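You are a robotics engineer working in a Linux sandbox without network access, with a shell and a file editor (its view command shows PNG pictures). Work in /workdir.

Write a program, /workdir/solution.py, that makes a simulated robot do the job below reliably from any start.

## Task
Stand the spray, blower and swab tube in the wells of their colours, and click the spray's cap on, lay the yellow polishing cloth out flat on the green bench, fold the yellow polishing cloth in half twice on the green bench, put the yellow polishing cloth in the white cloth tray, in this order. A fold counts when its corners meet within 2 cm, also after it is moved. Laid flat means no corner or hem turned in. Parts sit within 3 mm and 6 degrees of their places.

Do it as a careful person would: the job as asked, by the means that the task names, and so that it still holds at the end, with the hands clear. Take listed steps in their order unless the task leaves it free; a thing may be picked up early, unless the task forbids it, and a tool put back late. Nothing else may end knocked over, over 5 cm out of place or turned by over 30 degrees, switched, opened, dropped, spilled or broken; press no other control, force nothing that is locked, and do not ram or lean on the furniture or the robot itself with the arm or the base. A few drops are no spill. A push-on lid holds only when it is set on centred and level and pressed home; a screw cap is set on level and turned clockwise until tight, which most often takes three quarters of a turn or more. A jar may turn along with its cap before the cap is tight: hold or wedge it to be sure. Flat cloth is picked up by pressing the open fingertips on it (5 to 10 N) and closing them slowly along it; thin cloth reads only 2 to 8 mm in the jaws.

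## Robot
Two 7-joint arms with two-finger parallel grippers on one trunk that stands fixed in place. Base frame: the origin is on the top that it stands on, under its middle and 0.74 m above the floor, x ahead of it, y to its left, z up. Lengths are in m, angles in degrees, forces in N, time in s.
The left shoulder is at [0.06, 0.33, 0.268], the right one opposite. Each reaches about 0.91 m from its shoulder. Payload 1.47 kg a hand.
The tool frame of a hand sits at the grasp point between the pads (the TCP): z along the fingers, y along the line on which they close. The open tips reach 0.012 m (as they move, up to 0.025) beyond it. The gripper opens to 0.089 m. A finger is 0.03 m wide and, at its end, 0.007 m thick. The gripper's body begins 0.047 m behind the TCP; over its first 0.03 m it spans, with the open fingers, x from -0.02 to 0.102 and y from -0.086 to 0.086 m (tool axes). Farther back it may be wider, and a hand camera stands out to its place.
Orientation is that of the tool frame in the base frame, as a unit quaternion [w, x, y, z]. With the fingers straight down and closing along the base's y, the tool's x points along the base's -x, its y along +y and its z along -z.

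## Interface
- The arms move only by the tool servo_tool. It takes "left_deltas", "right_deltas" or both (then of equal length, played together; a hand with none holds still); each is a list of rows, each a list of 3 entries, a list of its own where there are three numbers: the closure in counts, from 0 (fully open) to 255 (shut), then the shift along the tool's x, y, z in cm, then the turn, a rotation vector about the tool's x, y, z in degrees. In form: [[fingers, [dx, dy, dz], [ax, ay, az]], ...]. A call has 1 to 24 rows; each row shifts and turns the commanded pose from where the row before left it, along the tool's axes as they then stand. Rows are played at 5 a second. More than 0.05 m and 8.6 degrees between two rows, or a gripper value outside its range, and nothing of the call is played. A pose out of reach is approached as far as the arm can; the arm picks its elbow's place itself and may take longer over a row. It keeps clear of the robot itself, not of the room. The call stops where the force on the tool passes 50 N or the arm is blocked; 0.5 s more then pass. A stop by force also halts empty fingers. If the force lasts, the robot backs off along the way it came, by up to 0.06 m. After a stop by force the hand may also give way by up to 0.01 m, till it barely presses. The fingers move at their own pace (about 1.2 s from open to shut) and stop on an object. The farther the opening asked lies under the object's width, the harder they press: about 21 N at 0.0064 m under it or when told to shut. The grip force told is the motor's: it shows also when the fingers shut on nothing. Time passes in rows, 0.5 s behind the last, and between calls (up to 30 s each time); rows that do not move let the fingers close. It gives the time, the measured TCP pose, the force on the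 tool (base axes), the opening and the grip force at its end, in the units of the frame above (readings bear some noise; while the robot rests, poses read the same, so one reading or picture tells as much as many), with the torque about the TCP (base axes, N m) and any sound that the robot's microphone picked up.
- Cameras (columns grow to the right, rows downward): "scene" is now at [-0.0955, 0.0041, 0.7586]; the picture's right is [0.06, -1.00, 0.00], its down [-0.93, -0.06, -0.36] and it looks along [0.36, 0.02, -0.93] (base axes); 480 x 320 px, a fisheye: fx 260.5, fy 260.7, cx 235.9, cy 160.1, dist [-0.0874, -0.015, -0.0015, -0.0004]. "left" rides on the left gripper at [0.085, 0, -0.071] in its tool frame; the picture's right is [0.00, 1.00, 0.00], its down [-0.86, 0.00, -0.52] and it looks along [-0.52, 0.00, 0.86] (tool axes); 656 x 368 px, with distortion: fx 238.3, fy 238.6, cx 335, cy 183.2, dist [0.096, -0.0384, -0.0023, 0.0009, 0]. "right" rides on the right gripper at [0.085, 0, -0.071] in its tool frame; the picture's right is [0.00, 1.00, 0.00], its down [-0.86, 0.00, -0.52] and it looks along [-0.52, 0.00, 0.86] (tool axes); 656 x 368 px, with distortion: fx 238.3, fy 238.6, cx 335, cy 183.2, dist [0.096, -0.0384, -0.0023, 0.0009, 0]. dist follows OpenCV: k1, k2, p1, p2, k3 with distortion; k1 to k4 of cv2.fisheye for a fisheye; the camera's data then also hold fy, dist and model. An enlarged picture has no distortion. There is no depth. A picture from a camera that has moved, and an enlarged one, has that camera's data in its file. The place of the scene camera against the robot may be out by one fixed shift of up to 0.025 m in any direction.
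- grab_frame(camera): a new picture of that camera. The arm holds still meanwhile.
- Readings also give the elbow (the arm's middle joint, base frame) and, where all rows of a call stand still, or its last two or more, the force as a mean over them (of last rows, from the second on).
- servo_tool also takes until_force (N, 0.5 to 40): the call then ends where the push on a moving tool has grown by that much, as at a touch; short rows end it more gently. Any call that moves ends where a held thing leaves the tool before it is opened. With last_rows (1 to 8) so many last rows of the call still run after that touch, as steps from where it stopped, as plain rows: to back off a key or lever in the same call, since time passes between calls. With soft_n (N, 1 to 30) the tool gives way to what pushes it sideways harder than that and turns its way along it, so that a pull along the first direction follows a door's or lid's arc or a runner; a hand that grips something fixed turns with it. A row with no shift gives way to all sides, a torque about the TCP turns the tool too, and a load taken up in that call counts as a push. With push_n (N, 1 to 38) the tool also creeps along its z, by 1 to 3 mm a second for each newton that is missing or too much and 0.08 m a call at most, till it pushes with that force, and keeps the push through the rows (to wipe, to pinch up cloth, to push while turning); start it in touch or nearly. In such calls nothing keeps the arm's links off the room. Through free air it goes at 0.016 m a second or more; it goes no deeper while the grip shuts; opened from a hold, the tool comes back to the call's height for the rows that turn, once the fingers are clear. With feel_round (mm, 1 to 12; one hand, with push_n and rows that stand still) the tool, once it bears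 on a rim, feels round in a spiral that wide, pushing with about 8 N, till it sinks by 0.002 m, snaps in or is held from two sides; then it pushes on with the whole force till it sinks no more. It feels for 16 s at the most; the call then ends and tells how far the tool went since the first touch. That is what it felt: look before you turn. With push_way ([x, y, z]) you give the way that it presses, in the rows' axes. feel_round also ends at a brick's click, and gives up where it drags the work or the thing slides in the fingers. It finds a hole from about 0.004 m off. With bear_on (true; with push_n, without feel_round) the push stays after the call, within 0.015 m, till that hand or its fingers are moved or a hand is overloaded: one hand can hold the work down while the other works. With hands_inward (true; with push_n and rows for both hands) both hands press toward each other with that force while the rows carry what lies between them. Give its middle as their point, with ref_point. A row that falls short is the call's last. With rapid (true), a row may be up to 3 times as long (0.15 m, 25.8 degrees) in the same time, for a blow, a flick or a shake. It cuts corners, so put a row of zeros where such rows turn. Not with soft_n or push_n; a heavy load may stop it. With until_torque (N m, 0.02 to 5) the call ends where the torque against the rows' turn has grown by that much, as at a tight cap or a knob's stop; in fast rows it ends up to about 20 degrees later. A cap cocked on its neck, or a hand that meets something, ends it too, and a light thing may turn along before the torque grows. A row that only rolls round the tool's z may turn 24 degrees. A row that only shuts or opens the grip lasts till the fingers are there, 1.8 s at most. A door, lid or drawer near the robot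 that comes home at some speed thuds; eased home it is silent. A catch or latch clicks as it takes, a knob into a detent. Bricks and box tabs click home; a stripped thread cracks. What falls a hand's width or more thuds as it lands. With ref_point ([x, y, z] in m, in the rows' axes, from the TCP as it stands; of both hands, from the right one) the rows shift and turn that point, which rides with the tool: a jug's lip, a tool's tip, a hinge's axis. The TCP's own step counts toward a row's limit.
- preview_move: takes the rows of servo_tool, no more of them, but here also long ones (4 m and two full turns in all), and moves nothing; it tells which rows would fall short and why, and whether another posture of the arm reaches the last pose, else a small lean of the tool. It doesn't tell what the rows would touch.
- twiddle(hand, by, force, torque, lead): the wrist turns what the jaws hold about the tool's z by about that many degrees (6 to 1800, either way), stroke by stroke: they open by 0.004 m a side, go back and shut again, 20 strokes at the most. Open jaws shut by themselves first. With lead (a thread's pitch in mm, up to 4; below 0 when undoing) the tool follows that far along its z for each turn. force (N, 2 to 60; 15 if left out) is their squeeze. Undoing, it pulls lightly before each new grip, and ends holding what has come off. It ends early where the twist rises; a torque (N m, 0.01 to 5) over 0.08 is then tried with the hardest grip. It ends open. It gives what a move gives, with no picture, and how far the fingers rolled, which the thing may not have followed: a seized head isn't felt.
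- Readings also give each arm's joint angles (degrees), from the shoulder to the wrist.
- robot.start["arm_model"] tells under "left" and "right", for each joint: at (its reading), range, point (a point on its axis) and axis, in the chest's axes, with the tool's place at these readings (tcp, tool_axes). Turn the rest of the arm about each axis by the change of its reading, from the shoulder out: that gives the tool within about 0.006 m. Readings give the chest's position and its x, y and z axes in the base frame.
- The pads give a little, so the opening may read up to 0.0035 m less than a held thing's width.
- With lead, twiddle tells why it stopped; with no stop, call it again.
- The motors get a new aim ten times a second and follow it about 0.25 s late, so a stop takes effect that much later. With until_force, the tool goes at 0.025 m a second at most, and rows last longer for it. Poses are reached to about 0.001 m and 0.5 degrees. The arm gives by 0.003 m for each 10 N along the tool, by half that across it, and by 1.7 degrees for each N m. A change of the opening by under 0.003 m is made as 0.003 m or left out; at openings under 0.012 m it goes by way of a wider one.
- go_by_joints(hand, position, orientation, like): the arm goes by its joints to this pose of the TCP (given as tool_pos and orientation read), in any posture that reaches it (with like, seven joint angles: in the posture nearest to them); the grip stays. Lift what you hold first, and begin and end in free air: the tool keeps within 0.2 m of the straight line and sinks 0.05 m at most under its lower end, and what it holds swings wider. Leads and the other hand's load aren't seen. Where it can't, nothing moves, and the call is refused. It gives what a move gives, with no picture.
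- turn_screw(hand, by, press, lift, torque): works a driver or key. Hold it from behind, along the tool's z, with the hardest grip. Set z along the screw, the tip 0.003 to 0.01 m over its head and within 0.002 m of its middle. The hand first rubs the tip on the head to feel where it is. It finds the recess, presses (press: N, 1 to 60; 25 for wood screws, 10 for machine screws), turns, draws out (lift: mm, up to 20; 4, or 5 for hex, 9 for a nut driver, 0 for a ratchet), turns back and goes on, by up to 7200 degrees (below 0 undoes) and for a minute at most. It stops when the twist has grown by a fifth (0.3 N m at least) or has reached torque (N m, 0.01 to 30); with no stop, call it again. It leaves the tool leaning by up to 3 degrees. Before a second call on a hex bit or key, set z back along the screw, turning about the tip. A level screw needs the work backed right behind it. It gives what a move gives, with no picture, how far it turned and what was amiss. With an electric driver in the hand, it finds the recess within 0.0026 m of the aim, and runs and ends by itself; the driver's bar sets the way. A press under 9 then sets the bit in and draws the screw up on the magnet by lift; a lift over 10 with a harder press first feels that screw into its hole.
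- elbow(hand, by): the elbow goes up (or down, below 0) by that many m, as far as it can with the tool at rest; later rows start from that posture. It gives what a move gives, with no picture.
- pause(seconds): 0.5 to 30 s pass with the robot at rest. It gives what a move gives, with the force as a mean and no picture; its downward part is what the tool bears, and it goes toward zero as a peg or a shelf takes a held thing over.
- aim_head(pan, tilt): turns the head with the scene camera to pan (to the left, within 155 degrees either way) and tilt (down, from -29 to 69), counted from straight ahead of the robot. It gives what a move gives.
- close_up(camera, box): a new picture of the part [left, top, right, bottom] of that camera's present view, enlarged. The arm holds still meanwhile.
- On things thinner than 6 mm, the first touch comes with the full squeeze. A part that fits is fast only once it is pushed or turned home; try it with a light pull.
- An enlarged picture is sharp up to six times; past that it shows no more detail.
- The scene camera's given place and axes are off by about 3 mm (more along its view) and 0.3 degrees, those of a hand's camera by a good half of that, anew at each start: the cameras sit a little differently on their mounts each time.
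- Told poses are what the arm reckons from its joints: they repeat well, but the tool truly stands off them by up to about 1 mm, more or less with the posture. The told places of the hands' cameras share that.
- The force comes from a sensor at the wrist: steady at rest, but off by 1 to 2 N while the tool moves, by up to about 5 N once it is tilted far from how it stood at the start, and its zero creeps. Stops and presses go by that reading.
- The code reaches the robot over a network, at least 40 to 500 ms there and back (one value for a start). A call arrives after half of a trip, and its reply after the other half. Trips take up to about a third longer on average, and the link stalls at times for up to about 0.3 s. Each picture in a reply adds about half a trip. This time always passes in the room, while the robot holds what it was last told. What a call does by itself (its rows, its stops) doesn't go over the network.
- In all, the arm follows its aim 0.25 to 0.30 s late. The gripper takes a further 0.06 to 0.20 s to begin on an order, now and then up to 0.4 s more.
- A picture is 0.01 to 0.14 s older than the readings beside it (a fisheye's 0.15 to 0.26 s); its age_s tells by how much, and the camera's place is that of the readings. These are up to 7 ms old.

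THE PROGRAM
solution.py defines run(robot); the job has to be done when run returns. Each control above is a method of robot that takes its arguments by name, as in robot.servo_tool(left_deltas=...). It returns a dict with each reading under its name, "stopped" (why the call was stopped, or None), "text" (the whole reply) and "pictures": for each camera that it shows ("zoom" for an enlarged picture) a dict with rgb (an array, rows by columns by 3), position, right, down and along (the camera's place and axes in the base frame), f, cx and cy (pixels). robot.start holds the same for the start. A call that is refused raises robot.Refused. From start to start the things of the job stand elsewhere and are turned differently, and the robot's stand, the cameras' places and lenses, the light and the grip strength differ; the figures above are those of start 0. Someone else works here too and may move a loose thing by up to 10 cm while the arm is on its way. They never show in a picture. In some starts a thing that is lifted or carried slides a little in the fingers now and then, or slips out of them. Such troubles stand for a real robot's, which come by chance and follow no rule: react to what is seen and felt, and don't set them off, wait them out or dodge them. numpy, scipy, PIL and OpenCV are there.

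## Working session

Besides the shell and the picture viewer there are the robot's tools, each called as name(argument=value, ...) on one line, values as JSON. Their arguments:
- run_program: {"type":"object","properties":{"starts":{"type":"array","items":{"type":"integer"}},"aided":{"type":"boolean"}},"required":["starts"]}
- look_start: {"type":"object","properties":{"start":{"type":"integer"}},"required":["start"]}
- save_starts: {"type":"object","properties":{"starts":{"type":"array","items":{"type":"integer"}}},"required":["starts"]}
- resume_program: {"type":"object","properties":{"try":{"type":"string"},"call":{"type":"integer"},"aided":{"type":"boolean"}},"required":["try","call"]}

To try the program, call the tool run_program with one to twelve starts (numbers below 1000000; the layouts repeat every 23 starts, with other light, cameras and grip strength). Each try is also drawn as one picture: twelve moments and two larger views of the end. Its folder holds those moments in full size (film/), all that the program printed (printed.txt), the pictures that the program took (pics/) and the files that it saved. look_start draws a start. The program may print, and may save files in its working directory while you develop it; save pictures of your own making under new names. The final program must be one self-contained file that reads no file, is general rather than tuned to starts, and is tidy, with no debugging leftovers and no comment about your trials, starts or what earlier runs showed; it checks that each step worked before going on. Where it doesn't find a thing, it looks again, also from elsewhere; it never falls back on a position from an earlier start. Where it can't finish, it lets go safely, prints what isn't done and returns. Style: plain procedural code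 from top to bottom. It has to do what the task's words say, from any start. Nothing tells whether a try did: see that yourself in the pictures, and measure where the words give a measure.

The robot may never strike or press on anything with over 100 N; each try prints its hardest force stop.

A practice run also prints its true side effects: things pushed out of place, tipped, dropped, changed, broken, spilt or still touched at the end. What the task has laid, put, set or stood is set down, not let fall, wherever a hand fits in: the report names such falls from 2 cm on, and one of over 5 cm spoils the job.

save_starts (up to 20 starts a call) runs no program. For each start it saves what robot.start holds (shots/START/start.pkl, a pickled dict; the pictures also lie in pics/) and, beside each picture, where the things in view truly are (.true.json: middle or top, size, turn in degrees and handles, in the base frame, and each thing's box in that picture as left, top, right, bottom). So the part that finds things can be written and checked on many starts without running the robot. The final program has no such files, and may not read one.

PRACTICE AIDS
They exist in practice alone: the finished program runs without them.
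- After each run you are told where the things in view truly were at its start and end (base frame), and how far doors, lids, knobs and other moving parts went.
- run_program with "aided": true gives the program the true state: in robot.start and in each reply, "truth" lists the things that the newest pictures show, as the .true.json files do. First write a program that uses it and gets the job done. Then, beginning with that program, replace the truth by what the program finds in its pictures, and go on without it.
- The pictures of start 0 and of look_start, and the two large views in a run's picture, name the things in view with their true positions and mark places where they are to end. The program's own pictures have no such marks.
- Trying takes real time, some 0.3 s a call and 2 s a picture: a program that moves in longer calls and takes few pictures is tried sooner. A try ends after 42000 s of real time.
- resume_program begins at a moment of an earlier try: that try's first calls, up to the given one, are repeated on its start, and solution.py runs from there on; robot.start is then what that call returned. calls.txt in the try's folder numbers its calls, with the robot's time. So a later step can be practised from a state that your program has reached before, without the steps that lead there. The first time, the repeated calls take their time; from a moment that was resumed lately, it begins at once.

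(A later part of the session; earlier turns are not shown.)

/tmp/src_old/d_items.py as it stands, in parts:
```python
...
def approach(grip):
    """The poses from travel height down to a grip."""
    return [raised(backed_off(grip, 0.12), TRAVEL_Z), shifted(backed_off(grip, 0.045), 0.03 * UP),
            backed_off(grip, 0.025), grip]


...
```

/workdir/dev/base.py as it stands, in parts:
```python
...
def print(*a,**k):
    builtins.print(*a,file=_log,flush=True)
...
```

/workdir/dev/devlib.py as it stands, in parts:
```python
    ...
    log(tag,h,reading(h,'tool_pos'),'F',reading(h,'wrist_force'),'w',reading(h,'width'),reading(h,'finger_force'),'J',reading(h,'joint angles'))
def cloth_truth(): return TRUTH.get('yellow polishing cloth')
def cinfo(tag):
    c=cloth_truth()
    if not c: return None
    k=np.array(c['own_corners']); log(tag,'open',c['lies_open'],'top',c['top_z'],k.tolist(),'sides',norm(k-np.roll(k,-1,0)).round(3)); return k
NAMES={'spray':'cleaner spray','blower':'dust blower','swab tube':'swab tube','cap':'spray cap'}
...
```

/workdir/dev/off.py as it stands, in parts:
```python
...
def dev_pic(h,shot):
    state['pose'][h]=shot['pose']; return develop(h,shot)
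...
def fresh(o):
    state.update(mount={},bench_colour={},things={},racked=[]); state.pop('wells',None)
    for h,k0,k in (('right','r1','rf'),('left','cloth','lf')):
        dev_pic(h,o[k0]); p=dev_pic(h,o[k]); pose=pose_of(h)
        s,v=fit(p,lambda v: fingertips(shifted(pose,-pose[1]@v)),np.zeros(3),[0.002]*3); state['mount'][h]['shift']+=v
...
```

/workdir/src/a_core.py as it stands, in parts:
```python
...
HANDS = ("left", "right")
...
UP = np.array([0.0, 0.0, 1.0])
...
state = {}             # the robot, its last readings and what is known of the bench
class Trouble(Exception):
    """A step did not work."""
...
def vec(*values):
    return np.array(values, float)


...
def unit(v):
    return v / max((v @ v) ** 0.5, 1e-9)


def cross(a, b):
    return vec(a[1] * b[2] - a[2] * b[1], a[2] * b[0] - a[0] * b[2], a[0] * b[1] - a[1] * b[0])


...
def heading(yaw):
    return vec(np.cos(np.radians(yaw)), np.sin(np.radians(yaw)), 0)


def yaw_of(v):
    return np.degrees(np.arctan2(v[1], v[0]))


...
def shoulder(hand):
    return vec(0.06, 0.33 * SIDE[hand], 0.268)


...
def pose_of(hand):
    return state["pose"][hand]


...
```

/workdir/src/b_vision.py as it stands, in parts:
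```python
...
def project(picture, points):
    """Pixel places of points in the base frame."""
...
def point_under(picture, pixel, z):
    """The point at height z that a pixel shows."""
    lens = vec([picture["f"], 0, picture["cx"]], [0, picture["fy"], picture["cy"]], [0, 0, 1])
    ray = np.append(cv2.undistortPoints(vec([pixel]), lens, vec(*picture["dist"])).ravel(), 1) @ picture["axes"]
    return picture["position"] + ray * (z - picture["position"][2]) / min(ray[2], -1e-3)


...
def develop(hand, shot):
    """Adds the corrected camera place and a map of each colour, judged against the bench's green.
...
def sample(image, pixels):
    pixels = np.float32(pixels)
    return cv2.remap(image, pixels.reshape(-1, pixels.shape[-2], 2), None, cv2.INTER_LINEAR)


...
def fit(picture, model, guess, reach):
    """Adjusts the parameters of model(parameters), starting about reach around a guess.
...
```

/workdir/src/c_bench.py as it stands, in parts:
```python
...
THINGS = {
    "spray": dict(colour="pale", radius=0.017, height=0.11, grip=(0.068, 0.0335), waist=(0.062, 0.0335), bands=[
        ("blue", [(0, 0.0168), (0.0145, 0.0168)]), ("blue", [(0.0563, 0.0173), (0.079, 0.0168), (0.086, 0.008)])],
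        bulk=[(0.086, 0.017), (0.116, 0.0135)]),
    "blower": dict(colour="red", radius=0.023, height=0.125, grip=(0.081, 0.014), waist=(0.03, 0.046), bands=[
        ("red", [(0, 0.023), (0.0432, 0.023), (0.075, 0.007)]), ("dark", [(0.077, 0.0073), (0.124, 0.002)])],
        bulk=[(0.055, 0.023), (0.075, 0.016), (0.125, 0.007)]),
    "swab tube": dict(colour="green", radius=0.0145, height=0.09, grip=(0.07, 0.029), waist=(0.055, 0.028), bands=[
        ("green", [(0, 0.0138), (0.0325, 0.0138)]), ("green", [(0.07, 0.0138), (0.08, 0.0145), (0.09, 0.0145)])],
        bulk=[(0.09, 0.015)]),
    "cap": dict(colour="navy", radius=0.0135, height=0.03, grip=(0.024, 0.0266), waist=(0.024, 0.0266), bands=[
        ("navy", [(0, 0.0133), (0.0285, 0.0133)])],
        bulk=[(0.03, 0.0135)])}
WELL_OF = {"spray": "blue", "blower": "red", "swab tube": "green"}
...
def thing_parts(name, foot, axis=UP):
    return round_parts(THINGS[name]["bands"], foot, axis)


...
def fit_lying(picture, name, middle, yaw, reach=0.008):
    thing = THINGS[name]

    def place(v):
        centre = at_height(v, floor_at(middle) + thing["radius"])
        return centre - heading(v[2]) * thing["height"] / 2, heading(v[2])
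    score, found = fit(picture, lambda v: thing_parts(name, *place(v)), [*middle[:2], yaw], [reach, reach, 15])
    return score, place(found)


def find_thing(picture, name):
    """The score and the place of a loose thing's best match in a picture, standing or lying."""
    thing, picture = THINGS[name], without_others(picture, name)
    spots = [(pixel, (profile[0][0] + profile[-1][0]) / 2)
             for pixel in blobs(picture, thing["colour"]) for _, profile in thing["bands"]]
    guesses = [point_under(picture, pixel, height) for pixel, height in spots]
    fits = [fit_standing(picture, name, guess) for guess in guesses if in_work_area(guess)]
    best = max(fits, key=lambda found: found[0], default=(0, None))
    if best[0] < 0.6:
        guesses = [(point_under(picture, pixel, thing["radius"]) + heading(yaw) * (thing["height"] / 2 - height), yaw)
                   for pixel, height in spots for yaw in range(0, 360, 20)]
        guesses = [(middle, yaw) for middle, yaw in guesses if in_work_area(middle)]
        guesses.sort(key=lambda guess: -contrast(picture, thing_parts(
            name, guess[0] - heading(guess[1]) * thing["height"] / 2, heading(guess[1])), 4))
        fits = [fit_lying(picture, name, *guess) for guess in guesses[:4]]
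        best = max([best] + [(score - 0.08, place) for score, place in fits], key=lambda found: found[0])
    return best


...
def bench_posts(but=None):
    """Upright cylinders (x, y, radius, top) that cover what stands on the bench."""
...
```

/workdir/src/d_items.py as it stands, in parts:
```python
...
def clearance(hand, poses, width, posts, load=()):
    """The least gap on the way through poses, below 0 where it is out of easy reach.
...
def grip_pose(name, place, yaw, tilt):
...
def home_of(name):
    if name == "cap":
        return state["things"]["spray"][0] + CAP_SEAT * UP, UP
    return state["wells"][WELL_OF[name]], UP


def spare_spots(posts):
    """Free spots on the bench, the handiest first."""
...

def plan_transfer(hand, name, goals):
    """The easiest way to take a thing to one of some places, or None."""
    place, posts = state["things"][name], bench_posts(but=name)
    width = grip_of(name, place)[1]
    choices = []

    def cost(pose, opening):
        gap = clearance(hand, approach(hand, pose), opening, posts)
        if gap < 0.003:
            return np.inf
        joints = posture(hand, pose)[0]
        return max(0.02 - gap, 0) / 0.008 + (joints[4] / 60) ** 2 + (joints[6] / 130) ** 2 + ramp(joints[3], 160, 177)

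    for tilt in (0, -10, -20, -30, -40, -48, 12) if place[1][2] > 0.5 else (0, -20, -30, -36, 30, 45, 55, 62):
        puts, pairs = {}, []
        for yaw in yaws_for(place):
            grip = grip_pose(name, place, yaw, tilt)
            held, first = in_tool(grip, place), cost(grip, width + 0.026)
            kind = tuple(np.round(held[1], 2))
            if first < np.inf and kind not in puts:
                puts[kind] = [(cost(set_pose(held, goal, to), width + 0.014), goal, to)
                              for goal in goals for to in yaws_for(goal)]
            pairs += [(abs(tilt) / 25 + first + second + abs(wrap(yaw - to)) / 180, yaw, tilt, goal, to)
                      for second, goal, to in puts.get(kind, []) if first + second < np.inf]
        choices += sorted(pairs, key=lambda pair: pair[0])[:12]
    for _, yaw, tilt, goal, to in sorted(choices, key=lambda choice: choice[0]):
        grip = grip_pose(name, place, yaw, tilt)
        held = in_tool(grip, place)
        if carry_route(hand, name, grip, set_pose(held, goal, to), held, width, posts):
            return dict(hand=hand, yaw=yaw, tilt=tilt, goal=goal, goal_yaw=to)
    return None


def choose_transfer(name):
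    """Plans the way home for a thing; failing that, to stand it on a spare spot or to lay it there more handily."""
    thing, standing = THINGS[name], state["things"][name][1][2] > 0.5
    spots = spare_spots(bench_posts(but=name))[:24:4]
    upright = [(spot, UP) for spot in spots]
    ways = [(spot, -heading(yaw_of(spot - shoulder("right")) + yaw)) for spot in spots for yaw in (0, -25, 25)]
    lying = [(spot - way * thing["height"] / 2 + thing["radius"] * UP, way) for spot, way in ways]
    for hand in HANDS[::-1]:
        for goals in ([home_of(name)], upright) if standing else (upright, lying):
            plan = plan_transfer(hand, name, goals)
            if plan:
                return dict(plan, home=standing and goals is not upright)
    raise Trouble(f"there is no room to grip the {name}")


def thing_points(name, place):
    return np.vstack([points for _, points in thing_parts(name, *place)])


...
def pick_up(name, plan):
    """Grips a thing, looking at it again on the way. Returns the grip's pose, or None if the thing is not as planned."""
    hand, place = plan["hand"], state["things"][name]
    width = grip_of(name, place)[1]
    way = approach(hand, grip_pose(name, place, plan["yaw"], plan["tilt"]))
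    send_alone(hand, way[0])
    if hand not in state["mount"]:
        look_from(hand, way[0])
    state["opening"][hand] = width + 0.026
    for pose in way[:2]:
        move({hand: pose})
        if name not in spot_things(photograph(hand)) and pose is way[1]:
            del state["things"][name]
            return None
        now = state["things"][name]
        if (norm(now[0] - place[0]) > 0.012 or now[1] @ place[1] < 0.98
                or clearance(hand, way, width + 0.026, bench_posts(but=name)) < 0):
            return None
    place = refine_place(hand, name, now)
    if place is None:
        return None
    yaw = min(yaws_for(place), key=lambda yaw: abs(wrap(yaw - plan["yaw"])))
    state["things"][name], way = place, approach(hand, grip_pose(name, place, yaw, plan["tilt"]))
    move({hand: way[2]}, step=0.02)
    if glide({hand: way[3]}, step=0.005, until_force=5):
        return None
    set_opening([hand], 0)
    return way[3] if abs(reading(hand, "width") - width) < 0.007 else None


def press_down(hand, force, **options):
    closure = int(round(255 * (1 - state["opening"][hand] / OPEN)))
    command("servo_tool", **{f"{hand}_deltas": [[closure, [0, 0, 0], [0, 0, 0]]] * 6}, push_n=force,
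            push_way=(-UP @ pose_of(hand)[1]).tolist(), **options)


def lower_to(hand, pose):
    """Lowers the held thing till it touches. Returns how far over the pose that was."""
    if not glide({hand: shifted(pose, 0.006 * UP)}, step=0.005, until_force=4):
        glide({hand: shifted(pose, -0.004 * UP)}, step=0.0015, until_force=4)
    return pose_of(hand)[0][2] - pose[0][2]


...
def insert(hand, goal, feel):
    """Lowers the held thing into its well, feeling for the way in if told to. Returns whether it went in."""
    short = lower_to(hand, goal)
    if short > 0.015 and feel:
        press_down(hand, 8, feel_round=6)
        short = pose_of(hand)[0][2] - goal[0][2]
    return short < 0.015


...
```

```bash
cd /workdir; for s in 10 11 13 14; do echo == $s; grep -vE 'STOP.*touch|believed|transfer True' runs/021_start$s/log.txt | cut -c1-190 | sed 's/, /,/g' | head -40; done
```

```text
== 10
[8 14s 14r] choose_transfer (spray) -> (right,15,-20,15)
[17 26s 25r] gripped w 0.0336 ([0.3147,-0.3634,0.0],[0.0,0.0,1.0]) ([0.314,-0.363,0.055],0)
[23 33s 31r] DROPPED ([0.222,-0.329,0.017],90)
[23 33s 31r] transfer False
[27 39s 37r] search_for (spray) -> None
[27 39s 38r] choose_transfer (spray) -> (right,-6.568,-30,37.02)([0.2739,0.0231,0.017],[-0.7984,-0.6021,-0.0])
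[36 52s 49r] gripped w 0.0336 ([0.2764,-0.3364,0.017],[-0.9926,0.1211,0.0]) ([0.222,-0.33,0.017],90)
[43 64s 63r] choose_transfer (spray) -> (right,36.97,-20,-165)([0.23,-0.01,0.0],[0.0,0.0,1.0])
[48 71s 70r] not gripped ([0.2724,0.0263,0.017],[-0.7984,-0.6021,0.0]) ([0.228,-0.007,0.017],90)
[49 73s 72r] transfer False
[49 73s 73r] choose_transfer (spray) -> (right,37.02,0,37.02)([0.2739,0.0231,0.017],[-0.7984,-0.6021,-0.0])
[58 84s 85r] gripped w 0.0331 ([0.2727,0.0258,0.017],[-0.7978,-0.6029,0.0]) ([0.229,-0.007,0.017],90)
[65 93s 97r] choose_transfer (spray) -> (right,36.8,0,37.02)([0.2739,0.0231,0.017],[-0.7984,-0.6021,-0.0])
[75 106s 109r] gripped w 0.0331 ([0.2744,0.0231,0.017],[-0.8006,-0.5992,0.0]) ([0.23,-0.01,0.017],90)
[82 116s 119r] choose_transfer (spray) -> (right,36.66,0,37.02)([0.2739,0.0231,0.017],[-0.7984,-0.6021,-0.0])
[92 128s 131r] gripped w 0.0331 ([0.2746,0.0234,0.017],[-0.8025,-0.5966,0.0]) ([0.23,-0.009,0.017],90)
[99 138s 141r] choose_transfer (spray) -> (right,36.46,0,37.02)([0.2739,0.0231,0.017],[-0.7984,-0.6021,-0.0])
[109 150s 152r] gripped w 0.0331 ([0.2744,0.0225,0.017],[-0.8051,-0.5931,0.0]) ([0.23,-0.011,0.017],90)
[116 160s 164r] choose_transfer (spray) -> (right,37.02,0,37.02)([0.2739,0.0231,0.017],[-0.7984,-0.6021,-0.0])
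[126 173s 176r] gripped w 0.0331 ([0.2741,0.0225,0.017],[-0.7992,-0.6011,0.0]) ([0.23,-0.01,0.017],90)
[133 182s 186r] choose_transfer (spray) -> (right,37.25,0,37.02)([0.2739,0.0231,0.017],[-0.7984,-0.6021,-0.0])
[143 195s 197r] gripped w 0.0331 ([0.2741,0.023,0.017],[-0.7967,-0.6044,0.0]) ([0.23,-0.011,0.017],90)
[150 205s 209r] choose_transfer (spray) -> (right,37.27,0,37.02)([0.2739,0.0231,0.017],[-0.7984,-0.6021,-0.0])
[160 218s 220r] gripped w 0.0331 ([0.2728,0.0236,0.017],[-0.7965,-0.6046,0.0]) ([0.228,-0.009,0.017],90)
[167 227s 230r] TROUBLE the spray could not be put in its place ([0.23,-0.01,0.017],90)
== 11
[8 14s 14r] choose_transfer (spray) -> (right,45,-30,45)
[17 24s 24r] gripped w 0.0336 ([0.1487,-0.1973,0.0],[0.0,0.0,1.0]) ([0.148,-0.197,0.055],0)
[23 31s 30r] DROPPED ([0.081,-0.195,0.017],90)
[23 31s 30r] transfer False
[27 38s 36r] search_for (spray) -> None
[27 38s 37r] choose_transfer (spray) -> (right,26.15,-30,41.37)([0.2413,0.0264,0.017],[-0.7505,-0.6609,-0.0])
[32 46s 44r] not gripped ([0.0587,-0.2057,0.017],[0.8978,0.4405,0.0]) ([0.081,-0.195,0.017],90)
[33 48s 45r] transfer False
[33 48s 46r] choose_transfer (spray) -> (right,26.14,-20,-165)([0.2,0.02,0.0],[0.0,0.0,1.0])
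[37 52s 50r] not gripped ([0.1298,-0.1702,0.017],[-0.8975,-0.441,0.0]) ([0.081,-0.195,0.017],90)
[38 54s 51r] transfer False
[38 54s 51r] choose_transfer (spray) -> (right,26.17,-30,41.37)([0.2413,0.0264,0.017],[-0.7505,-0.6609,-0.0])
[43 59s 57r] not gripped ([0.0585,-0.2056,0.017],[0.8978,0.4405,0.0]) ([0.081,-0.195,0.017],90)
[44 61s 58r] transfer False
[44 61s 58r] choose_transfer (spray) -> (right,26.13,-20,-165)([0.2,0.02,0.0],[0.0,0.0,1.0])
[48 66s 63r] not gripped ([0.1295,-0.1705,0.017],[-0.8974,-0.4411,0.0]) ([0.081,-0.195,0.017],90)
[49 67s 64r] transfer False
[49 67s 65r] choose_transfer (spray) -> (right,26.18,-30,41.37)([0.2413,0.0264,0.017],[-0.7505,-0.6609,-0.0])
[54 72s 72r] not gripped ([0.0588,-0.2056,0.017],[0.8975,0.441,0.0]) ([0.081,-0.195,0.017],90)
[55 74s 73r] transfer False
[55 74s 73r] choose_transfer (spray) -> (right,26.17,-20,-165)([0.2,0.02,0.0],[0.0,0.0,1.0])
[59 78s 78r] not gripped ([0.1298,-0.1705,0.017],[-0.8991,-0.4378,0.0]) ([0.081,-0.195,0.017],90)
[60 80s 79r] transfer False
[60 80s 80r] choose_transfer (spray) -> (right,25.97,-30,41.37)([0.2413,0.0264,0.017],[-0.7505,-0.6609,-0.0])
[65 85s 86r] not gripped ([0.0586,-0.2056,0.017],[0.8972,0.4417,0.0]) ([0.081,-0.195,0.017],90)
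[66 86s 87r] transfer False
[66 86s 87r] choose_transfer (spray) -> (right,26.21,-20,-165)([0.2,0.02,0.0],[0.0,0.0,1.0])
[70 91s 91r] not gripped ([0.1298,-0.1704,0.017],[-0.8982,-0.4396,0.0]) ([0.081,-0.195,0.017],90)
[71 93s 92r] transfer False
[71 93s 93r] choose_transfer (spray) -> (right,26.08,-30,41.37)([0.2413,0.0264,0.017],[-0.7505,-0.6609,-0.0])
[76 98s 99r] not gripped ([0.0586,-0.2055,0.017],[0.898,0.4401,0.0]) ([0.081,-0.195,0.017],90)
[77 100s 100r] transfer False
[77 100s 100r] TROUBLE the spray could not be put in its place ([0.081,-0.195,0.017],90)
== 13
[8 15s 15r] choose_transfer (spray) -> (right,45,-40,45)
[17 29s 26r] gripped w 0.0335 ([0.1428,-0.2435,0.0],[0.0,0.0,1.0]) ([0.142,-0.244,0.055],0)
[23 37s 34r] DROPPED ([0.135,-0.242,0.055],0)
[23 37s 34r] transfer False
[27 45s 41r] search_for (spray) -> None
[27 45s 41r] choose_transfer (spray) -> (right,45,-40,45)
[36 60s 54r] gripped w 0.0335 ([0.135,-0.2418,0.0],[0.0,0.0,1.0]) ([0.135,-0.242,0.055],0)
[39 67s 62r] insert (right,([0.245,-0.2448,0.0807],[]),False) -> False
[44 77s 73r] transfer False
[44 77s 74r] choose_transfer (spray) -> (right,45,-40,45)
[54 92s 88r] gripped w 0.0335 ([0.1349,-0.2413,0.0],[0.0,0.0,1.0]) ([0.134,-0.242,0.055],0)
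[58 101s 98r] insert (right,([0.245,-0.2448,0.0807],[]),True) -> True
[61 104s 102r] is_home spray 0.35118982 [-0.0006  0.0001]
[61 104s 102r] DONE spray ([0.24,-0.25,0.06],0)
[61 104s 102r] choose_transfer (blower) -> (right,0,-20,15)
[71 119s 114r] gripped w 0.0144 ([0.2424,-0.404,0.0],[0.0,0.0,1.0]) ([0.244,-0.405,0.063],0)
[77 128s 122r] DROPPED ([0.382,-0.541,-0.718],91)
[77 128s 122r] transfer False
[98 162s 154r] TROUBLE the blower was not found ([0.382,-0.541,-0.718],91)
[98 162s 155r] choose_transfer (swab tube) -> (right,15,-10,15)
[108 180s 169r] gripped w 0.0288 ([0.5,-0.3726,0.0],[0.0,0.0,1.0]) ([0.5,-0.372,0.045],1)
[114 188s 176r] DROPPED ([0.433,-0.405,0.015],89)
[114 188s 176r] transfer False
[118 195s 183r] search_for (swab tube) -> None
[118 195s 187r] choose_transfer (swab tube) -> (right,-109,-20,-60)([0.41,0.02,0.0],[0.0,0.0,1.0])
[127 216s 206r] gripped w 0.0276 ([0.4488,-0.3614,0.0145],[-0.3277,-0.9448,0.0]) ([0.434,-0.406,0.014],89)
[134 232s 233r] choose_transfer (swab tube) -> (right,45,0,45)
[145 252s 248r] gripped w 0.0288 ([0.4112,0.0189,0.0],[0.0,0.0,1.0]) ([0.411,0.018,0.045],0)
[149 262s 260r] insert (right,([0.2405,-0.1244,0.085],[]),True) -> True
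[152 266s 263r] is_home swab tube 0.4010435 [-0.0005  0.0011]
[152 266s 263r] DONE swab tube ([0.24,-0.124,0.05],0)
[152 266s 263r] choose_transfer (cap) -> (right,30,-20,30)
[162 280s 274r] gripped w 0.0268 ([0.3525,-0.3868,0.0],[0.0,0.0,1.0]) ([0.352,-0.386,0.015],0)
[168 289s 283r] DROPPED ([0.236,-0.875,-0.725],180)
[168 289s 283r] transfer False
[187 320s 309r] TROUBLE the cap was not found ([0.236,-0.875,-0.725],180)
== 14
[8 13s 14r] choose_transfer (spray) -> (right,45,-40,45)
[17 24s 24r] gripped w 0.0336 ([0.1262,-0.2109,0.0],[0.0,0.0,1.0]) ([0.126,-0.21,0.055],0)
[23 30s 30r] DROPPED ([0.121,-0.213,0.055],0)
[23 30s 30r] transfer False
[27 37s 36r] search_for (spray) -> None
[27 37s 37r] choose_transfer (spray) -> (right,60,-40,60)
[36 50s 49r] gripped w 0.0336 ([0.1204,-0.213,0.0],[0.0,0.0,1.0]) ([0.121,-0.213,0.055],0)
[40 58s 57r] insert (right,([0.2423,-0.2449,0.0807],[]),False) -> True
[43 60s 60r] is_home spray 0.3608015 [-0.0008  0.0001]
[43 60s 60r] DONE spray ([0.239,-0.25,0.06],0)
[43 60s 60r] choose_transfer (blower) -> (right,30,-10,30)
[53 72s 74r] gripped w 0.0143 ([0.3416,-0.3666,0.0],[0.0,0.0,1.0]) ([0.343,-0.366,0.063],0)
[59 79s 81r] DROPPED ([0.274,-0.414,0.022],91)
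[59 79s 81r] transfer False
[63 86s 88r] search_for (blower) -> None
[63 86s 88r] TROUBLE there is no room to grip the blower ([0.274,-0.414,0.022],91)
[63 86s 88r] choose_transfer (swab tube) -> (right,-30,-30,0)
[72 99s 102r] gripped w 0.0288 ([0.2474,-0.3604,0.0],[0.0,0.0,1.0]) ([0.248,-0.36,0.045],0)
[78 106s 109r] DROPPED ([0.211,-0.375,0.015],89)
[78 106s 109r] transfer False
[82 113s 115r] search_for (swab tube) -> None
[82 113s 116r] choose_transfer (swab tube) -> (right,-30,-20,0)
[85 118s 121r] not gripped ([0.2452,-0.3458,0.0145],[-0.7753,-0.6315,0.0]) ([0.211,-0.375,0.015],89)
[86 120s 122r] transfer False
[86 120s 123r] choose_transfer (swab tube) -> (left,39.16,-20,43.2)([0.2328,0.0508,0.0145],[-0.729,-0.6845,-0.0])
[100 137s 139r] gripped w 0.028 ([0.2468,-0.3453,0.0145],[-0.7664,-0.6423,0.0]) ([0.211,-0.375,0.014],89)
[108 152s 164r] choose_transfer (swab tube) -> (right,43.25,0,43.2)([0.2328,0.0508,0.0145],[-0.729,-0.6845,-0.0])
[119 170s 180r] gripped w 0.0277 ([0.2426,0.0376,0.0145],[-0.7295,-0.684,0.0]) ([0.21,0.008,0.014],89)
[126 179s 197r] choose_transfer (swab tube) -> (right,42.75,0,43.2)([0.2328,0.0508,0.0145],[-0.729,-0.6845,-0.0])
[136 192s 210r] gripped w 0.028 ([0.2315,0.049,0.0145],[-0.7367,-0.6762,0.0]) ([0.202,0.022,0.015],90)
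[143 202s 225r] choose_transfer (swab tube) -> (right,-137.9,-20,-150)([0.14,0.02,0.0],[0.0,0.0,1.0])
[153 218s 239r] gripped w 0.028 ([0.237,0.0539,0.0145],[-0.7388,-0.6739,0.0]) ([0.203,0.024,0.015],90)
[160 231s 254r] choose_transfer (swab tube) -> (right,60,-10,60)
[170 246s 266r] gripped w 0.0288 ([0.1411,0.0209,0.0],[0.0,0.0,1.0]) ([0.141,0.021,0.045],0)
[174 255s 275r] insert (right,([0.2402,-0.1236,0.0848],[]),False) -> True
[177 258s 277r] is_home swab tube 0.38243774 [0.0008 0.001 ]
[177 258s 277r] DONE swab tube ([0.241,-0.124,0.05],0)
[177 258s 279r] choose_transfer (cap) -> (right,113.9,-30,-165)([0.2,0.02,0.0],[0.0,0.0,1.0])
[181 265s 285r] not gripped ([0.4061,-0.3699,0.0],[0.0,0.0,1.0]) ([0.407,-0.37,0.015],0)
[182 266s 286r] transfer False
```

```bash
cd /workdir; sed -n '/^\[36 60s/,/^\[58/p' runs/021_start13/log.txt | cut -c1-150; sed -n 36,58p runs/021_start13/calls.txt | tr '\n' ';'; ls runs/021_start13/pics | grep png | sed -n 14,24p | tr '\n' ' '
```

```text
[36 60s 54r] gripped w 0.0335 ([0.135, -0.2418, 0.0],[0.0, 0.0, 1.0]) ([0.135, -0.242, 0.055], 0)
[39 67s 62r] STOP servo_tool stopped in row 10 (right hand): touch
[39 67s 62r] insert (right,([0.245, -0.2448, 0.0807],[]),False) -> False
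[43 76s 72r] STOP servo_tool stopped in row 7 (right hand): touch
[44 77s 73r] transfer False
[44 77s 74r] choose_transfer (spray) -> (right,45,-40,45)
[44 77s 74r] believed ([0.135, -0.2418, 0.0],[0.0, 0.0, 1.0]) true ([0.135, -0.242, 0.055], 0)
[54 92s 88r] gripped w 0.0335 ([0.1349, -0.2413, 0.0],[0.0, 0.0, 1.0]) ([0.134, -0.242, 0.055], 0)
[58 101s 98r] STOP servo_tool stopped in row 8 (right hand): touch
36 59.8 s servo_tool;37 61.3 s servo_tool;38 64.0 s servo_tool;39 66.9 s servo_tool;40 68.6 s servo_tool;41 71.2 s servo_tool;42 73.5 s servo_tool;43 75.6 s servo_tool;44 77.0 s servo_tool;45 79.5 s servo_tool;46 80.6 s go_by_joints;47 82.2 s servo_tool;48 82.7 s grab_frame;49 84.8 s servo_tool;50 85.1 s grab_frame;51 86.0 s close_up;52 87.7 s servo_tool;53 89.8 s servo_tool;54 91.6 s servo_tool;55 93.1 s servo_tool;56 95.8 s servo_tool;57 99.0 s servo_tool;58 101.4 s servo_tool;037_right.png 039_right.png 040_zoom.png 060_right.png 063_right.png 064_zoom.png 077_zoom.png 082_right.png 084_right.png 085_zoom.png 096_right.png 
```

```bash
cd /workdir; python3 - <<'E'
def sub(f,a,b):
    s=open(f).read(); assert a in s,(f,a); open(f,'w').write(s.replace(a,b))
sub('src/d_items.py','''    if short > 0.015 and feel:
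        press_down(hand, 8, feel_round=6)
        short = pose_of(hand)[0][2] - goal[0][2]
    return short < 0.015
''','''    if short > 0.024 and feel:
        press_down(hand, 8, feel_round=6)
    elif 0.006 < short < 0.024:
        lower_to(hand, goal)
    return pose_of(hand)[0][2] - goal[0][2] < 0.02
''')
s=open('src/d_items.py').read()
i=s.index('def choose_transfer'); j=s.index('def thing_points')
s=s[:i]+'''def handy_lies(name, spots, posts):
    """Ways to lay a thing on these spots, such that a slanted grip can then stand it up."""
    thing, places = THINGS[name], []
    for spot, aside in itertools.product(spots, (0, -25, 25)):
        yaw = yaw_of(spot - shoulder("right")) + aside
        place = spot + heading(yaw) * thing["height"] / 2 + thing["radius"] * UP, -heading(yaw)
        if clearance("right", approach("right", grip_pose(name, place, yaw, 55)), 0.075, posts) > 0.006:
            places.append(place)
    return places[:18:3]


def choose_transfer(name):
    """Plans the way home for a thing; failing that, to stand it on a spare spot or to lay it there more handily."""
    standing, posts = state["things"][name][1][2] > 0.5, bench_posts(but=name)
    spots = spare_spots(posts)
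    upright = [(spot, UP) for spot in spots[:24:4]]
    aims = ([home_of(name)], upright) if standing else (upright, handy_lies(name, spots[:40], posts))
    for hand, play_, goals in itertools.product(HANDS[::-1], (0.026, 0.01), aims):
        plan = plan_transfer(hand, name, goals, play_)
        if plan:
            return dict(plan, home=standing and goals is not upright)
    raise Trouble(f"there is no room to grip the {name}")


'''.replace('play_','slack')+s[j:]
s=s.replace('''def plan_transfer(hand, name, goals):
    """The easiest way to take a thing to one of some places, or None."""''','''def plan_transfer(hand, name, goals, slack):
    """The easiest way to take a thing to one of some places, or None. The jaws open by slack more than it needs."""''')
s=s.replace("cost(grip, width + 0.026)","cost(grip, width + slack)").replace("goal_yaw=to)","goal_yaw=to, opening=width + slack)")
s=s.replace('state["opening"][hand] = width + 0.026','state["opening"][hand] = plan["opening"]').replace('clearance(hand, way, width + 0.026, bench','clearance(hand, way, plan["opening"], bench')
open('src/d_items.py','w').write(s)
sub('src/c_bench.py','''    score, found = fit(picture, lambda v: thing_parts(name, *place(v)), [*middle[:2], yaw], [reach, reach, 15])
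    return score, place(found)
''','''    score, found = fit(picture, lambda v: thing_parts(name, *place(v)), [*middle[:2], yaw], [reach, reach, 15])
    (foot, axis), (colour, height) = place(found), thing["mark"]
    mark = foot + height * axis + thing["radius"] * unit(cross(cross(axis, picture["position"] - foot), axis))
    return score * (0.7 + 0.3 * sample(picture["colour"][colour], project(picture, [[mark]]))[0, 0]), (foot, axis)
''')
sub('src/c_bench.py','''for guess in guesses[:4]]
''','''for guess in guesses[:4]]
        foot, axis = max(fits, key=lambda found: found[0], default=(0, (np.zeros(3), UP)))[1]
        fits += [fit_lying(picture, name, foot + share * thing["height"] * axis, yaw_of(-axis)) for share in (0.3, 0.5)]
''')
sub('src/c_bench.py','bulk=[(0.086, 0.017), (0.116, 0.0135)])','bulk=[(0.086, 0.017), (0.116, 0.0135)], mark=("navy", 0.064))')
sub('src/c_bench.py','(0.125, 0.007)])','(0.125, 0.007)], mark=("red", 0.01))')
sub('src/c_bench.py','bulk=[(0.09, 0.015)])','bulk=[(0.09, 0.015)], mark=("green", 0.026))')
sub('src/c_bench.py','bulk=[(0.03, 0.0135)])','bulk=[(0.03, 0.0135)], mark=("navy", 0.015))')
E
cat > /tmp/b.py <<'E'
exec(open('/workdir/dev/off.py').read())
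import json
def load(f):
    d=json.load(open(f[:-4]+'.json')); d={k:(np.array(v) if isinstance(v,list) else v) for k,v in d.items()}; d['rgb']=cv2.imread(f)[...,::-1]; state['pose']['right']=(np.zeros(3),np.eye(3)); return develop('right',d)
state.update(wells={},tray=vec(.43,-.22,0),things={},done=[])
for f in sorted(glob.glob('runs/021_start11/pics/*right.png'))[5:12]:
    p=load(f); print(f[-14:],find_thing(p,'spray'))
E
python3 /tmp/b.py; python3 /tmp/a.py lie 0 | tr -d "'" | sed 's/, /,/g'
```

```text
/015_right.png (np.float32(0.55034345), (array([ 0.1472, -0.1972,  0.    ]), array([0., 0., 1.])))
/027_right.png (np.float32(0.42733383), (array([ 0.1292, -0.1702,  0.017 ]), array([-0.8984, -0.4393,  0.    ])))
/032_right.png (np.float32(0.50889313), (array([ 0.1268, -0.1712,  0.017 ]), array([-0.8968, -0.4424,  0.    ])))
/036_right.png (np.float32(0.4437893), (array([ 0.1289, -0.1701,  0.017 ]), array([-0.8968, -0.4423,  0.    ])))
/038_right.png (np.float32(0.34571743), (array([ 0.129 , -0.1705,  0.017 ]), array([-0.8985, -0.439 ,  0.    ])))
/044_right.png (np.float32(0.48841357), (array([ 0.1289, -0.17  ,  0.017 ]), array([-0.8979, -0.4402,  0.    ])))
/049_right.png (np.float32(0.44654298), (array([ 0.1288, -0.1697,  0.017 ]), array([-0.8972, -0.4417,  0.    ])))
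19 spray [ 0.09 -0.12] 6 gap 0.062 [(r,6,-20,-90,[0.47,-0.16],up),(r,30,-20,30)] 2
14 blower [ 0.4  -0.41] -23 gap 0.002 [FAIL] 0
18 cap [ 0.22 -0.42] 152 gap 0.074 [(r,-28,-30,32,[0.48,-0.06],lie),(r,32,55,15,[0.41,-0.04],up),(r,30,-30,30)] 3
9 spray [ 0.15 -0.37] -126 gap 0.012 [FAIL] 0
0 blower [ 0.31 -0.34] 49 gap 0.011 [(r,49,-30,-60,[0.41,0.05],up),(r,60,0,60)] 2
13 swab tube [ 0.51 -0.35] 175 gap 0.011 [FAIL] 0
20 blower [ 0.4 -0.4] 71 gap 0.009 [(r,71,-30,150,[0.44,0.02],up),(r,45,-10,45)] 4
21 swab tube [ 0.51 -0.38] -118 gap 0.012 [(r,-118,-20,-60,[0.44,0.02],up),(r,75,-10,75)] 5
2 cap [ 0.16 -0.09] 131 gap 0.041 [(r,-49,0,40,[0.45,-0.0],lie),(r,40,55,30,[0.38,-0.01],up),(r,30,-20,30)] 3
14 spray [ 0.13 -0.17] 159 gap 0.025 [(l,-21,0,34,[0.58,0.02],lie),(r,34,45,30,[0.08,0.14],up),(r,45,-20,45)] 7
2 blower [ 0.23 -0.34] -25 gap 0.026 [(r,-25,-36,-75,[0.41,-0.01],up),(r,45,-10,45)] 2
15 swab tube [ 0.46 -0.37] 131 gap 0.005 [(r,-49,0,34,[0.57,0.02],lie),(r,34,45,0,[0.44,-0.22],up),(r,75,-10,75)] 4
0 cap [ 0.31 -0.33] 99 gap 0.027 [(r,105,55,23,[0.48,-0.15],lie),(r,23,0,23,[0.48,-0.15],lie),(r,23,0,23,[0.48,-0.15],lie),(r,23,0,23,[0.48,-0.15],lie),(r,23,0,23,[0.48,-0.15],lie),LOOP] 12
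21 spray [ 0.28 -0.37] -49 gap 0.021 [(r,-49,-20,-60,[0.44,0.02],up),(r,30,-20,30)] 3
9 swab tube [ 0.29 -0.41] 111 gap 0.037 [(r,-69,-20,40,[0.5,0.05],lie),(r,40,45,0,[0.35,-0.01],up),(r,75,-10,75)] 3
1 cap [ 0.57 -0.29] -43 gap 0.0 [(r,-43,-30,-60,[0.38,0.02],up),(r,45,-20,45)] 2
18 blower [ 0.52 -0.4 ] 180 gap 0.007 [FAIL] 0
12 swab tube [ 0.36 -0.32] 23 gap 0.017 [(r,23,-30,15,[0.47,-0.16],up),(r,75,0,75)] 2
17 cap [ 0.4 -0.4] -31 gap 0.058 [(l,150,-36,-140,[0.45,-0.0],lie),(r,40,55,75,[0.41,-0.01],up),(r,30,-20,30)] 8
```

```bash
cd /workdir
cp /tmp/a.py dev/plantest.py; ls dev; cat dev/e11.py | head -60; ls runs/014_start10 runs/013_start10
```

```text
base.py
build.sh
devlib.py
e1.py
e10.py
e11.py
e12.py
e13.py
e14.py
e15.py
e2.py
e3.py
e4.py
e5.py
e6.py
e7.py
e8.py
e9.py
kin.py
mk.sh
model.py
mont.py
off.py
ov.py
plantest.py
see.sh
t_kin.py
v1.py
vis.py
def run(robot):
    boot(robot); out={'start':{k:v for k,v in robot.start.items() if k!='pictures'}}
    def snap(tag,h,box=None):
        r=command('grab_frame',camera=h) if box is None else command('close_up',camera=h,box=box)
        out[tag]=dict(r['pictures'][h if box is None else 'zoom'],pose=pose_of(h),width=reading(h,'width'))
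    swing('left',(vec(0.36,0.17,0.39),downward(0,15))); show('L','left')
    swing('right',(vec(0.40,-0.27,0.31),downward(90,15))); show('R','right')
    snap('cloth','left'); snap('clothz','left',[130,0,540,230]); snap('lf','left',[185,165,485,333])
    snap('r1','right'); snap('rf','right',[185,165,485,333])
    move({'right':(vec(0.38,-0.22,0.26),downward(0,-10))}); snap('r2','right')
    t=TRUTH['white cloth tray']['centre']
    move({'right':(vec(t[0]-0.10,t[1]+0.03,0.2),downward(10,-10))}); snap('r3','right'); snap('r3z','right',[185,70,485,238])
    out['truth']=dict(TRUTH)
    pickle.dump(out,open('out.pkl','wb'))
runs/013_start10:
calls.txt
film
film.png
log.txt
pics
printed.txt
solution.py

runs/014_start10:
calls.txt
film
film.png
log.txt
pics
printed.txt
solution.py
```

```bash
cd /workdir; cat > /tmp/c.py <<'E'
exec(open('/workdir/dev/off.py').read())
ims=[]
for s in (1,2,6,7,9,12,16,17,18,19,21,22):
    o=pickle.load(open(f'runs/016_start{s}/out.pkl','rb')); fresh(o)
    p=dev_pic('left',o['cloth'])
    T=o['truth']; T=T if isinstance(T,dict) else {t['name']:t for t in T}
    c=T['yellow polishing cloth']; m=vec(*c['centre'])
    x,y=np.mgrid[m[0]+.18:m[0]-.18:-.001,m[1]+.18:m[1]-.18:-.001]
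    im=np.ascontiguousarray(sample(np.float32(p['rgb']),project(p,np.stack([x,y,0*x+.005],-1))).astype(np.uint8)[...,::-1])
    for k,q in enumerate(c['own_corners']):
        q=point_under(p,project(p,vec(*q)),.005); u=(int((m[1]+.18-q[1])*1000),int((m[0]+.18-q[0])*1000)); cv2.circle(im,u,4,(0,0,255),1); cv2.putText(im,str(k),(u[0]+4,u[1]),0,.5,(255,0,0),1)
    cv2.putText(im,str(s),(4,14),0,.5,(255,255,255),1); ims.append(im[:360,:360])
cv2.imwrite('/tmp/m.png',np.vstack([np.hstack(ims[i:i+4]) for i in (0,4,8)]))
E
python3 /tmp/c.py
```

```text
(no output)
```

View /tmp/m.png

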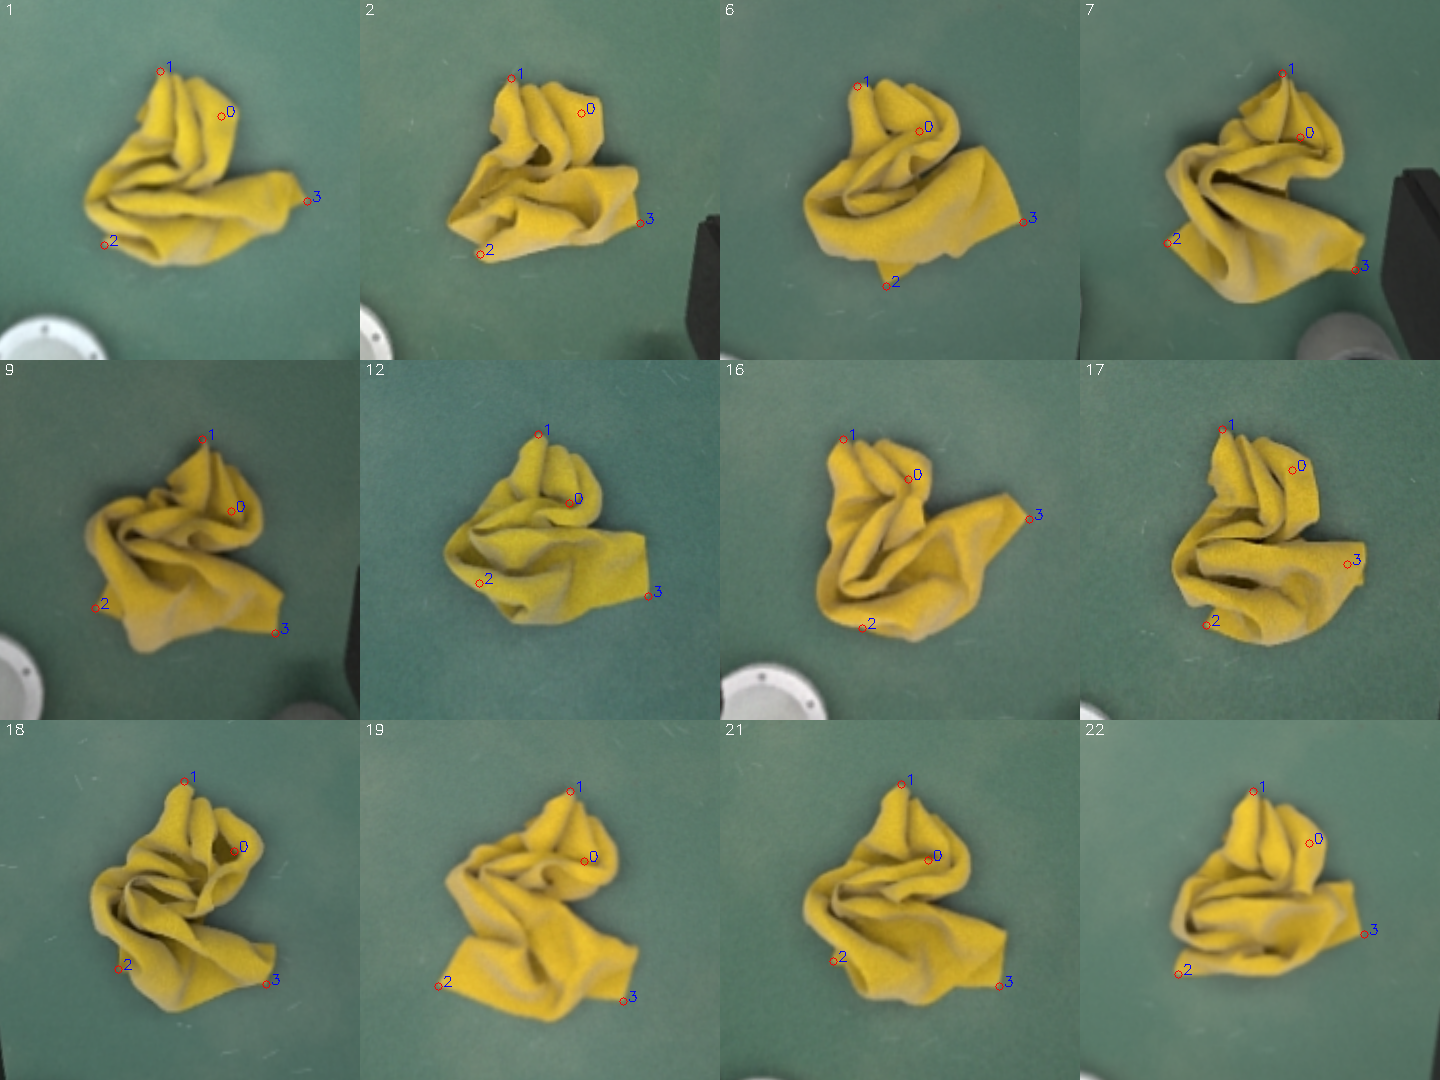

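```bash
cd /workdir; ls src; tail -45 runs/013_start10/solution.py | cut -c1-240; cut -c1-220 runs/013_start10/log.txt | head -30
```

```text
a_core.py
b_vision.py
c_bench.py
d_items.py
    for h in spots: show('pressed',h)
    play({h:[pose(h)]*n for h in spots},{h:np.linspace(g,255,n+1)[1:] for h in spots})
    for h in spots: show('pinched',h)
def counts(w): return int(round(255*(1-w/0.0888)))
def pinch(spots,w=0.040,f=8):
    move({h:(V(*s[0][:2],0.045),s[1]) for h,s in spots.items()},grips={h:counts(w) for h in spots})
    move({h:(V(*s[0][:2],0.026),s[1]) for h,s in spots.items()},step=0.008)
    for h in spots:
        fingers(h,255,push_n=f); show('pinched',h)
def lean(R,axis,deg):
    return Rot.from_rotvec(np.radians(deg)*np.array(axis,float)).as_matrix()@R
def yaw_of(v): return np.degrees(np.arctan2(v[1],v[0]))
def pair(c,yaw,z,half,tilt=0,apart=0):
    """both hands about centre c; yaw = direction from right hand to left hand; tilt about that line"""
    e=dirv(yaw); n=dirv(yaw+90)
    return {'left':(V(c[0],c[1],z)+e*half,lean(lean(down(yaw),n,apart),e,tilt)),'right':(V(c[0],c[1],z)-e*half,lean(lean(down(yaw+180),n,-apart),e,tilt))}
def handzoom(h):
    return zoom(h,[135,70,535,295])
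def let_go(w=0.02,hands=HANDS):
    play({h:[pose(h)] for h in hands},{h:counts(w) for h in hands})
def away():
    move({'left':(V(0.45,0.42,0.25),down(20)),'right':(V(0.45,-0.3,0.25),down(-20))},0.048)
def run(robot):
    start(robot)
    scene_zoom([0.35,0.08,0],60); k=cinfo('start')
    u=unit((k[2]-k[1])*[1,1,0]); v=V(u[1],-u[0],0); yaw=yaw_of(v)
    Rl,Rr=down(yaw),down(yaw+180)
    pl=k[1]+u*0.008-v*0.015; pr=k[0]+u*0.008+v*0.015
    nat_to('left',V(*pl[:2],0.12),Rl); nat_to('right',V(*pr[:2],0.12),Rr)
    pinch({'left':(pl,Rl),'right':(pr,Rr)})
    y=0.075; half=0.122
    move(pair([0.45,y],90,0.2,half)); move(pair([0.35,y],90,0.42,half,30)); move(pair([0.19,y],90,0.40,half,45),0.03); show('a','left'); cinfo('hang')
    move(pair([0.54,y],90,0.06,half,15),0.025); cinfo('b'); move(pair([0.575,y],90,0.033,half,0),0.02); cinfo('b')
    let_go(); handzoom('left'); handzoom('right')
    move(pair([0.585,y],90,0.07,half,0),0.01); handzoom('left'); handzoom('right')
    away(); scene_zoom([0.38,0.08,0],60); k=cinfo('flat')
    # fold 1
    pl=(k[1]+k[2])/2; pr=(k[0]+k[3])/2; yaw=yaw_of(pl-pr); c=(pl+pr)/2; half=np.linalg.norm((pl-pr)[:2])/2-0.015
    g=pair(c,yaw,0.08,half); move(g); pinch({h:(g[h][0],g[h][1]) for h in HANDS})
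    move(pair(c,yaw,0.06,half),0.02); handzoom('left'); handzoom('right')
    move(pair(c,yaw,0.23,half),0.03); scene_zoom([0.38,0.08,0.1],60); cinfo('hang')
    d=dirv(45); s=V(0.29,0.04,0)
    move(pair(s,135,0.22,half)); cinfo('hang'); move(pair(s+d*0.19,135,0.06,half),0.025); cinfo('b'); move(pair(s+d*0.23,135,0.034,half),0.02); cinfo('b')
    let_go(0.025); handzoom('left'); handzoom('right'); move(pair(s+d*0.235,135,0.08,half),0.01)
    away(); scene_zoom([0.38,0.12,0],50); k=cinfo('fold1'); print(cloth())
start open 0.94 top 0.021 [[0.513, -0.101, 0.005], [0.535, 0.18, 0.005], [0.177, 0.214, 0.015], [0.216, -0.063, 0.003]] sides [0.282 0.36  0.28  0.299]
#7 pinched t=131.2 real=16 left [0.5274, 0.1653, 0.0264] F [-1.7, 0.4, 7.6] w 0.0024 27.0 J [18.9, 23.5, 0.6, 122.9, -0.8, 33.5, 105.1]
#8 pinched t=132.8 real=22 right [0.5082, -0.0833, 0.0264] F [-2.3, -0.2, 8.7] w 0.0024 27.2 J [28.9, 25.9, -0.1, 119.1, 0.0, 34.9, 124.0]
#11 a t=139.1 real=54 left [0.1896, 0.1971, 0.3994] F [0.1, -0.2, -0.4] w 0.0024 26.8 J [19.8, -24.1, 0.8, 116.1, 19.1, 129.3, 117.3]
hang open 0.11 top 0.394 [[0.18, -0.057, 0.392], [0.179, 0.206, 0.388], [0.156, 0.222, 0.044], [0.147, -0.067, 0.046]] sides [0.263 0.345 0.289 0.348]
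b open 0.92 top 0.052 [[0.533, -0.058, 0.046], [0.536, 0.204, 0.045], [0.21, 0.223, 0.014], [0.196, -0.067, 0.006]] sides [0.262 0.328 0.29  0.339]
b open 0.95 top 0.025 [[0.574, -0.058, 0.02], [0.575, 0.207, 0.018], [0.239, 0.22, 0.014], [0.233, -0.073, 0.006]] sides [0.265 0.336 0.293 0.342]
flat open 0.99 top 0.015 [[0.599, -0.068, 0.011], [0.6, 0.21, 0.009], [0.239, 0.22, 0.014], [0.233, -0.073, 0.006]] sides [0.278 0.361 0.293 0.366]
#25 pinched t=162.5 real=130 left [0.4202, 0.1992, 0.0264] F [-1.0, -0.6, 6.4] w 0.0024 27.0 J [7.5, 8.0, 11.9, 147.3, -4.8, 24.6, 113.1]
#26 pinched t=164.7 real=142 right [0.4179, -0.0538, 0.0262] F [-0.7, -0.5, 9.3] w 0.0024 26.6 J [26.0, 17.9, 11.2, 132.7, -7.1, 29.7, 133.3]
hang open 0.07 top 0.22 [[0.431, -0.071, 0.036], [0.427, 0.214, 0.035], [0.41, 0.222, 0.041], [0.401, -0.068, 0.04]] sides [0.285 0.02  0.29  0.03 ]
STOP servo_tool stopped in row 6 (left hand): the arm was blocked (upper arm on something outside); the commanded pose is now the measured one
hang open 0.09 top 0.212 [[0.411, -0.063, 0.028], [0.256, 0.172, 0.026], [0.232, 0.166, 0.029], [0.386, -0.08, 0.032]] sides [0.282 0.025 0.29  0.03 ]
b open 0.45 top 0.05 [[0.419, -0.033, 0.001], [0.236, 0.178, 0.001], [0.215, 0.177, 0.013], [0.409, -0.035, 0.014]] sides [0.279 0.024 0.287 0.017]
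b open 0.49 top 0.024 [[0.442, -0.017, 0.001], [0.25, 0.187, 0.001], [0.236, 0.193, 0.021], [0.435, -0.018, 0.015]] sides [0.28  0.025 0.29  0.016]
fold1 open 0.5 top 0.02 [[0.442, -0.017, 0.001], [0.251, 0.188, 0.001], [0.236, 0.194, 0.02], [0.435, -0.018, 0.015]] sides [0.28  0.025 0.291 0.016]
{'name': 'yellow polishing cloth', 'centre': [0.394, 0.147, 0.003], 'corners': [[0.562, 0.109, 0.014], [0.351, 0.308, 0.007], [0.236, 0.194, 0.02], [0.435, -0.018, 0.015]], 'top_z': 0.02, 'own_corners': [[0.442, -0.017, 
```

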